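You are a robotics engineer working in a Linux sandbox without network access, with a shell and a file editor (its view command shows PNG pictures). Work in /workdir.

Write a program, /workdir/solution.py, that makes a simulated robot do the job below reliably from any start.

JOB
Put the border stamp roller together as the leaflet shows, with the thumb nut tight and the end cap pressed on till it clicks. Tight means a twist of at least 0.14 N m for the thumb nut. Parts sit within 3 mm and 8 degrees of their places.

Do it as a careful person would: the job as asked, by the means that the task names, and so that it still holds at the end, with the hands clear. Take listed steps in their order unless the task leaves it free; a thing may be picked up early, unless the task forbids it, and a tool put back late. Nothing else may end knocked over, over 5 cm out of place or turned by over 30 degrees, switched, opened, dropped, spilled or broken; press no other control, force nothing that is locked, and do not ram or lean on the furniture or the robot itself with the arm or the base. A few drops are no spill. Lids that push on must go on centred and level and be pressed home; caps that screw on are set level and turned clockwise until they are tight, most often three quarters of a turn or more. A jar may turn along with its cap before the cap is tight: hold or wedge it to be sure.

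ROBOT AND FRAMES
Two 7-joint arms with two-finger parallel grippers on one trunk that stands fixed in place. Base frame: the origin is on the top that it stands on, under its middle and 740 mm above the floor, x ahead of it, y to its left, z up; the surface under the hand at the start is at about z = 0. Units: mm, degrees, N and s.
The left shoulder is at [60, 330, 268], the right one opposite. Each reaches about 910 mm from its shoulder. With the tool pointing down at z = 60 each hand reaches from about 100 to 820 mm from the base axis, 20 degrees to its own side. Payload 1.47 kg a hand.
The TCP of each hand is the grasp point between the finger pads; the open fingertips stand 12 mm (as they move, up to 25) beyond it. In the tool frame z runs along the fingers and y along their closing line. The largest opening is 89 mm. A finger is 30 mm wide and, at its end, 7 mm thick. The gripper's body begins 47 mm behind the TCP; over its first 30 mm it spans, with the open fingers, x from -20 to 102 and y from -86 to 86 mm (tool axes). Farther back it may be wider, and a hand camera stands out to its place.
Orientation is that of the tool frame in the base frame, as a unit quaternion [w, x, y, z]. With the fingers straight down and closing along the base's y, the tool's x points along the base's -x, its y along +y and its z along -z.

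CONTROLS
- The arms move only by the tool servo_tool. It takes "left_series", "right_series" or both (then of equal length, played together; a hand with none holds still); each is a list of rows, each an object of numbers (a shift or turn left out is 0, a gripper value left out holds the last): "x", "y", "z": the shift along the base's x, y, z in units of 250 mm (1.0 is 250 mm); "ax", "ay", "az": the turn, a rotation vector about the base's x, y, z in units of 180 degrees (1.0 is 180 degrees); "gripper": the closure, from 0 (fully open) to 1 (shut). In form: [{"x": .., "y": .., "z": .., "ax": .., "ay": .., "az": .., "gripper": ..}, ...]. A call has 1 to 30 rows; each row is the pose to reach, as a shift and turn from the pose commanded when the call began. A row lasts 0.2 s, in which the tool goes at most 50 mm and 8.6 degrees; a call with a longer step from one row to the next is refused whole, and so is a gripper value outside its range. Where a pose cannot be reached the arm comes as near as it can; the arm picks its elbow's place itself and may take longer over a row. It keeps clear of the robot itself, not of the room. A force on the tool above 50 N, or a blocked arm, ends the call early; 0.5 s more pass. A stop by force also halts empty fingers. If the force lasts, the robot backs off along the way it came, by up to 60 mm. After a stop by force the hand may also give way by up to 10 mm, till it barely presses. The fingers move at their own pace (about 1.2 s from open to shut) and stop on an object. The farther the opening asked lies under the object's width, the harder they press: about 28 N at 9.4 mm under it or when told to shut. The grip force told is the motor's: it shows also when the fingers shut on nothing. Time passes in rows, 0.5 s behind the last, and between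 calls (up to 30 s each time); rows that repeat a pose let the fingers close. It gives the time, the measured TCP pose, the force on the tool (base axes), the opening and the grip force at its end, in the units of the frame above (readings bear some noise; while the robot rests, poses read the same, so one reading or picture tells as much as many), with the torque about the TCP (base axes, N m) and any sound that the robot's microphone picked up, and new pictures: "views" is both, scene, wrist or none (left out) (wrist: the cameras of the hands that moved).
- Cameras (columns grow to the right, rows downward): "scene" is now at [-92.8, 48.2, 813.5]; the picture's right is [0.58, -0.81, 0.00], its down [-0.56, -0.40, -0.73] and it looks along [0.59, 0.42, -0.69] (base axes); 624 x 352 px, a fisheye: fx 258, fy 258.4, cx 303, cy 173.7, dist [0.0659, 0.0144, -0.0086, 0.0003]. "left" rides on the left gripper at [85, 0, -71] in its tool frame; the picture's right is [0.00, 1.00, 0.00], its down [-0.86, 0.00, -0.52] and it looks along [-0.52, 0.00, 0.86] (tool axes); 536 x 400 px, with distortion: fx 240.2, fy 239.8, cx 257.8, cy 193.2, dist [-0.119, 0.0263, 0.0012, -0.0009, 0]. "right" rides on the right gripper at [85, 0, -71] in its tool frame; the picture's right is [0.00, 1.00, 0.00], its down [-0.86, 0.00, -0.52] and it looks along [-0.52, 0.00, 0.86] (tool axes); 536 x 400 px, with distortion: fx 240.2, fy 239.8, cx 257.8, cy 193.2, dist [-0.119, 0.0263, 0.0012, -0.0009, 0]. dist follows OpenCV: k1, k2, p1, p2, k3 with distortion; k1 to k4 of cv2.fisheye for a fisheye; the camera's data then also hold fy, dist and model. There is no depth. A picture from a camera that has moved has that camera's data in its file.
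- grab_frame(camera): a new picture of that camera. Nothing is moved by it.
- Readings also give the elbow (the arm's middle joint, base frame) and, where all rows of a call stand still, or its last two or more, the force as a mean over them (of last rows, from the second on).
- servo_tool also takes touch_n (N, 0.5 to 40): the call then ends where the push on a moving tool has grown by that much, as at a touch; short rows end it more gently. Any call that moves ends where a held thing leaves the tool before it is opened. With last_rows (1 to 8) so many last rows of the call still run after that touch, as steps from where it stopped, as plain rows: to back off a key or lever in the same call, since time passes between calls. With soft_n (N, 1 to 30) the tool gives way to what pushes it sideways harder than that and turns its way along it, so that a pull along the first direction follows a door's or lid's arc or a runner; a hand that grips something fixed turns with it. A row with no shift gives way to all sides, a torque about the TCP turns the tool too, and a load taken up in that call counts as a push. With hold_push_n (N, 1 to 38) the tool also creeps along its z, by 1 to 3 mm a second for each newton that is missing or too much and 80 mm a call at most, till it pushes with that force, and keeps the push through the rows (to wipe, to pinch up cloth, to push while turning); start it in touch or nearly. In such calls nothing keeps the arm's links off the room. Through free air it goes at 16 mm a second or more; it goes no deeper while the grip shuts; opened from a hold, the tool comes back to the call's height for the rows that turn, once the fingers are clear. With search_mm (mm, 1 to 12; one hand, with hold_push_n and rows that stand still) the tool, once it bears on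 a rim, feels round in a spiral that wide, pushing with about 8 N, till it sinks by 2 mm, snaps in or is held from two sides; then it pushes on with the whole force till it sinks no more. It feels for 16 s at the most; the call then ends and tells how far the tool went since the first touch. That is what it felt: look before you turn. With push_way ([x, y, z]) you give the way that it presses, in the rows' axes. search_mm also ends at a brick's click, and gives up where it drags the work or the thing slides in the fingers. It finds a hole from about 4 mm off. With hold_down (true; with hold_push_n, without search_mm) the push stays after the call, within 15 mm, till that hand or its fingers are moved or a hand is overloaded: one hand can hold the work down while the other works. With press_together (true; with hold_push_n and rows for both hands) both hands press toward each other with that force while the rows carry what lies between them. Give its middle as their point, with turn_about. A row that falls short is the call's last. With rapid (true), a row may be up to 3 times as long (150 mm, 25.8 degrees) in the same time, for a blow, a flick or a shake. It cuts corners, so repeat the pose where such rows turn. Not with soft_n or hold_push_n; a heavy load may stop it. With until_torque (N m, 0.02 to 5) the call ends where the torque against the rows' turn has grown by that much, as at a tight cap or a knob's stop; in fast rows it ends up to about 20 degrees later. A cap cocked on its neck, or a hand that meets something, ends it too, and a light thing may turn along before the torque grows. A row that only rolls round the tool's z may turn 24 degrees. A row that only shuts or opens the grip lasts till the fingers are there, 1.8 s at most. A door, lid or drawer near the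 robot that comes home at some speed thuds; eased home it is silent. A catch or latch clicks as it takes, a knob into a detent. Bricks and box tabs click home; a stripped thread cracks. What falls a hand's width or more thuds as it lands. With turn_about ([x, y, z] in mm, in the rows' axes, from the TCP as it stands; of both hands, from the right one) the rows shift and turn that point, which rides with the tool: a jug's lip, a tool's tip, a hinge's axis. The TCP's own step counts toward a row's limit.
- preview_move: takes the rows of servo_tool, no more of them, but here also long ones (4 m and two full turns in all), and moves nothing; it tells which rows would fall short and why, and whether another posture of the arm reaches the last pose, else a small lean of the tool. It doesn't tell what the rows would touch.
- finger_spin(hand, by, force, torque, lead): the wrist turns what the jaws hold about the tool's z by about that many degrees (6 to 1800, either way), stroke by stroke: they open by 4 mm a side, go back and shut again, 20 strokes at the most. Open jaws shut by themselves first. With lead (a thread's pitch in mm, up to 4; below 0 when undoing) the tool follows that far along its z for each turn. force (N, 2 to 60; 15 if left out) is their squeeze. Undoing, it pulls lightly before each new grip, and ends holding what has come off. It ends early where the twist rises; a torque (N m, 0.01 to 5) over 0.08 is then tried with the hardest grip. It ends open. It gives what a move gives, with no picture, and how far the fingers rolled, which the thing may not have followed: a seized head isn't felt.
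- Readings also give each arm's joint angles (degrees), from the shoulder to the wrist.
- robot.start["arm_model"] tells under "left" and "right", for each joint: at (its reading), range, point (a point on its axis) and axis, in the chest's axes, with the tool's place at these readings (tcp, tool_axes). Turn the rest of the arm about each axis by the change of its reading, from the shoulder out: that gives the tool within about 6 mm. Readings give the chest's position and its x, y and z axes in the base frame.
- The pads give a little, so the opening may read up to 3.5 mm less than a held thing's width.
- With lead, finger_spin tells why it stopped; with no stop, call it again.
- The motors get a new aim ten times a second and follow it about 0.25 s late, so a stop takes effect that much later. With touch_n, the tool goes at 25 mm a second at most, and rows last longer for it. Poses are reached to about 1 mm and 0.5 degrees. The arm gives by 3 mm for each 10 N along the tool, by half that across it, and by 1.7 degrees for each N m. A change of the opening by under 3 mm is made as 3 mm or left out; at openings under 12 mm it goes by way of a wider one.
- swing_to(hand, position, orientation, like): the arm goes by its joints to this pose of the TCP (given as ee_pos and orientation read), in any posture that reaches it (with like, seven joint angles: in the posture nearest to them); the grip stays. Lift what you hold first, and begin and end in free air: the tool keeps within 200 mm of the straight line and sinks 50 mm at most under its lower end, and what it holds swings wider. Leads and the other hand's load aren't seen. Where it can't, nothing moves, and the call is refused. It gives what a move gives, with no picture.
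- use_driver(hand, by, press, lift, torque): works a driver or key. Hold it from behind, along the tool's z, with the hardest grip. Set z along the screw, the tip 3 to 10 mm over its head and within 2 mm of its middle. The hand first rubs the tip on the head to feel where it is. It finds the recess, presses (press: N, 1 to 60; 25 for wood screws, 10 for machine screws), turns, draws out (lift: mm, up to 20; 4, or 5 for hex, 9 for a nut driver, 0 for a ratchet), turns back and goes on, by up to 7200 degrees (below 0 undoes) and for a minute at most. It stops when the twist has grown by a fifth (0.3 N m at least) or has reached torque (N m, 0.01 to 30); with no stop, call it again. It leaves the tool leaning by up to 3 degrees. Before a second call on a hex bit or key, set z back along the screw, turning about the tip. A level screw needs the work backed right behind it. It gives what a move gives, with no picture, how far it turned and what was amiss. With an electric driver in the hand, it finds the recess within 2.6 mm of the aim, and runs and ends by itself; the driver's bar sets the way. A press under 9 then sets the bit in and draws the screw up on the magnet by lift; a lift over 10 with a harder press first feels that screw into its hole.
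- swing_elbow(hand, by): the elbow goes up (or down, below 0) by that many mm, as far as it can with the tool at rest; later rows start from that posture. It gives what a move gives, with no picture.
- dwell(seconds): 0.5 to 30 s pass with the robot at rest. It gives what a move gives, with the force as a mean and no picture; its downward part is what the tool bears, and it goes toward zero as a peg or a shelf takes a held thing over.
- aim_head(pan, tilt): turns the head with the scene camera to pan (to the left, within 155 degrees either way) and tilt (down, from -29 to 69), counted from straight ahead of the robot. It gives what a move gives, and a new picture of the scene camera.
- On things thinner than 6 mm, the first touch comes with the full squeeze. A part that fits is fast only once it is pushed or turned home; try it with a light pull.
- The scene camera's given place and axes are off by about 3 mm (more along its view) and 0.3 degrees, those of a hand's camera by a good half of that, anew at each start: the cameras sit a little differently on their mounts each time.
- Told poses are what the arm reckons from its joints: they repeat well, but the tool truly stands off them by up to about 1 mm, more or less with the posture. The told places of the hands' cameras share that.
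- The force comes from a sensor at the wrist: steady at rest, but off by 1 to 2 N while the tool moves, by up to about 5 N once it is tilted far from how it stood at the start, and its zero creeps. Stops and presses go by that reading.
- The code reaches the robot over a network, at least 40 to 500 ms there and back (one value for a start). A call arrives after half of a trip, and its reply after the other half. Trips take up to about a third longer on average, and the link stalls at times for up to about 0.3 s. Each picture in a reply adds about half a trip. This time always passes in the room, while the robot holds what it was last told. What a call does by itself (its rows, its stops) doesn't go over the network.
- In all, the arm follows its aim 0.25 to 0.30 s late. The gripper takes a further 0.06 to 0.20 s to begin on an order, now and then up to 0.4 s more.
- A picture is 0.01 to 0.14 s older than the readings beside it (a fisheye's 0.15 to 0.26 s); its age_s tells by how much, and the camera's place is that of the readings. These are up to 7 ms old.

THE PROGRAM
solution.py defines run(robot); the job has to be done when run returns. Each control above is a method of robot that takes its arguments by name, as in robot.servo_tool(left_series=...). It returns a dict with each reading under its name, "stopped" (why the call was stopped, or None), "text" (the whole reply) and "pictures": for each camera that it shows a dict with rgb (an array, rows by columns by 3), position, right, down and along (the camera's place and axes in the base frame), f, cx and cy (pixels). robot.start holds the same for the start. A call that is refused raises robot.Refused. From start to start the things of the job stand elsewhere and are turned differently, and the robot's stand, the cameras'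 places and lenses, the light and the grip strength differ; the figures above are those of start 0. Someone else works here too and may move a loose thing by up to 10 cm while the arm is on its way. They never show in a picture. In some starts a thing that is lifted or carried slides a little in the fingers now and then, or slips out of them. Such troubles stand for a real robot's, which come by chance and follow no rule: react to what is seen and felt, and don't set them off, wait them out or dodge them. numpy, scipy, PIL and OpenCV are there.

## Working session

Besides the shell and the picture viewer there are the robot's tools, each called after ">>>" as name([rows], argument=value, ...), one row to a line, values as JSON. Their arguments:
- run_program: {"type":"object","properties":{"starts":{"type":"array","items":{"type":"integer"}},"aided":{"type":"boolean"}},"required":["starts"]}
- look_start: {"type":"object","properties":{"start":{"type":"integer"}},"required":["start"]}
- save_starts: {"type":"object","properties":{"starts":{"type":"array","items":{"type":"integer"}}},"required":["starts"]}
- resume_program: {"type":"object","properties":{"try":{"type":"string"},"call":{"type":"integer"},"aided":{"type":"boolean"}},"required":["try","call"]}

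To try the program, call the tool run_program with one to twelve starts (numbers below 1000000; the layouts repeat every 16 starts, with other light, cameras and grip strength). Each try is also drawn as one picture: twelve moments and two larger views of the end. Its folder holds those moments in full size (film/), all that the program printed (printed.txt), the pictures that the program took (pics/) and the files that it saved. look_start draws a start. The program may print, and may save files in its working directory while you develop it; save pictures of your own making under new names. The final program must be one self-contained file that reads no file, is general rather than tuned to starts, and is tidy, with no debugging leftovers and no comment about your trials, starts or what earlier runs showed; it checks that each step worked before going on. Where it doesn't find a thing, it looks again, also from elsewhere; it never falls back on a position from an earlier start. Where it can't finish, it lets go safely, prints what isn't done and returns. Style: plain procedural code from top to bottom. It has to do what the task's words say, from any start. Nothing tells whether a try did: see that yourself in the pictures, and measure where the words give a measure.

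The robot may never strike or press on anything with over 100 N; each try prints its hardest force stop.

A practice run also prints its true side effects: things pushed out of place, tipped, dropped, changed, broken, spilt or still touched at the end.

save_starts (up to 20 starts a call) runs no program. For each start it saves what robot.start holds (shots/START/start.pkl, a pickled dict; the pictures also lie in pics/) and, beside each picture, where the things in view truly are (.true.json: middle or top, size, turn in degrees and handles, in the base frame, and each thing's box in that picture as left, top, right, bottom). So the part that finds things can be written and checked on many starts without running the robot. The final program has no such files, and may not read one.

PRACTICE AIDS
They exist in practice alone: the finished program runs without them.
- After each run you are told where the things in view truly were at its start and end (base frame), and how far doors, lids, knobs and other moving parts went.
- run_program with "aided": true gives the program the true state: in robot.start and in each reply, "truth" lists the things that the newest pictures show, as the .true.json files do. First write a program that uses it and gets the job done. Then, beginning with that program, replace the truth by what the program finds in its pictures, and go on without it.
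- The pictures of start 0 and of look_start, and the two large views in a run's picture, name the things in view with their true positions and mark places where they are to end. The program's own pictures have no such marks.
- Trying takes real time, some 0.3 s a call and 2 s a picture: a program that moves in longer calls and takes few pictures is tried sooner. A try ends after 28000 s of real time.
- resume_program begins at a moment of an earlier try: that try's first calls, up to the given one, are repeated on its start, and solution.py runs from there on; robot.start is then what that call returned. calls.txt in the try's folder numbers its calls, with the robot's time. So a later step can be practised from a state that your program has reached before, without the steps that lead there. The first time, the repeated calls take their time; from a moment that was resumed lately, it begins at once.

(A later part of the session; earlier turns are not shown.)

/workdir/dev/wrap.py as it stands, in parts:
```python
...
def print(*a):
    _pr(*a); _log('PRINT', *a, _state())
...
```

View /tmp/m.png

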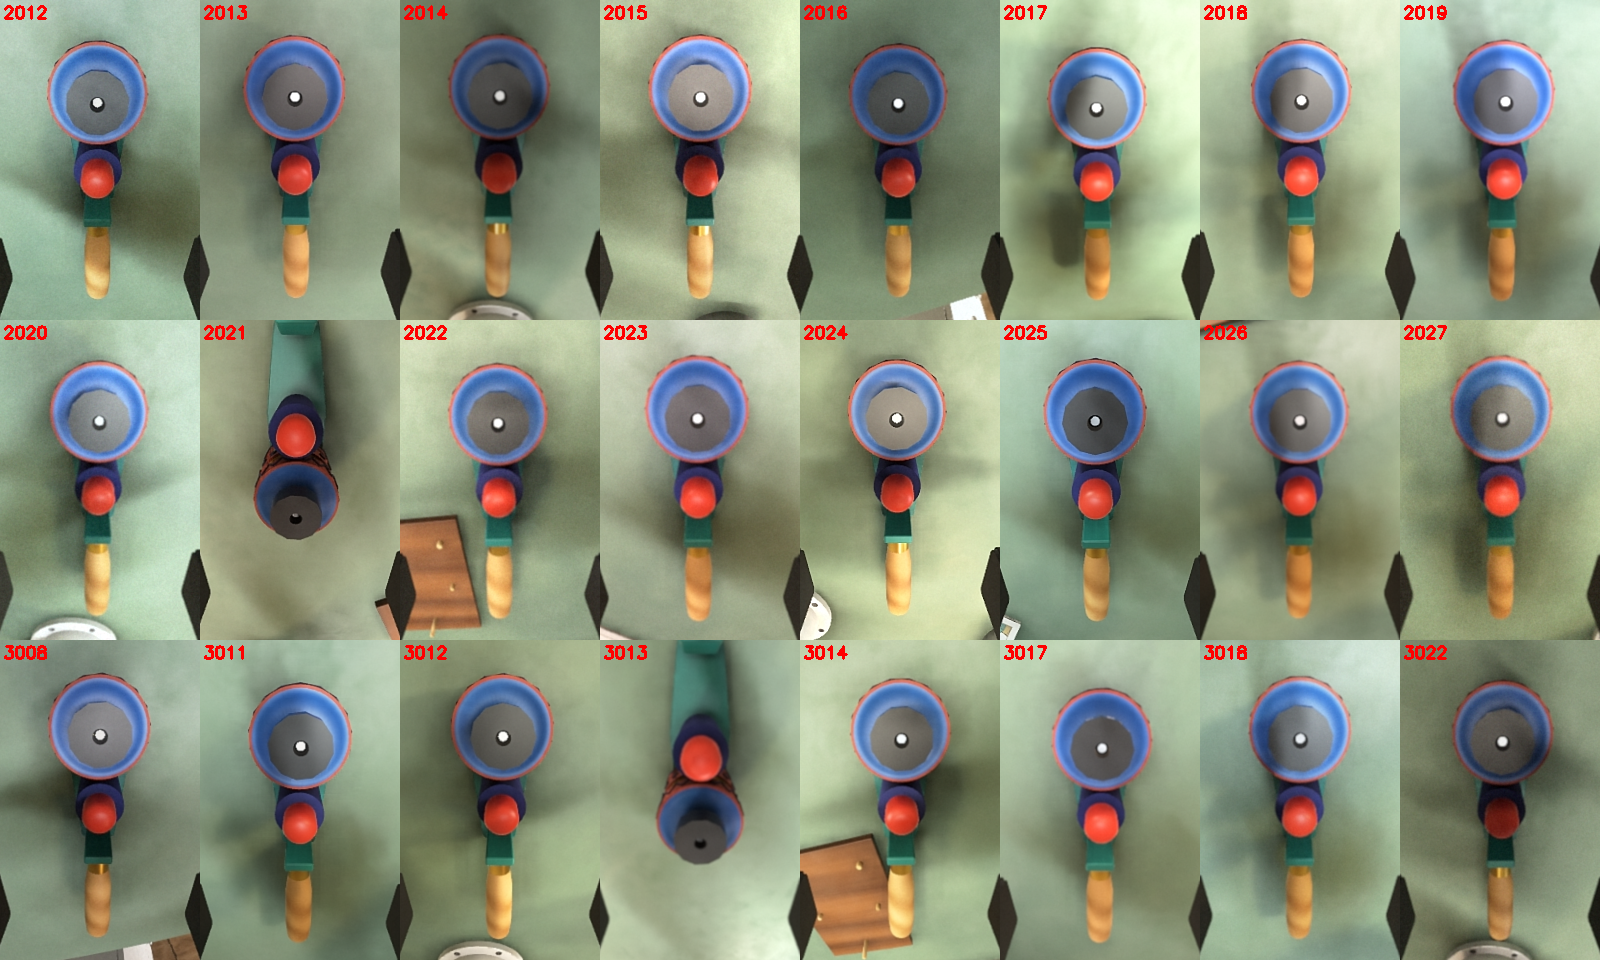

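```bash
cd /workdir && wc -l solution.py && cmp solution.py dev/clean_047.py && echo identical && python3 -c "import ast;ast.parse(open('solution.py').read());print('parses')"
```

```text
1605 solution.py
identical
parses
```

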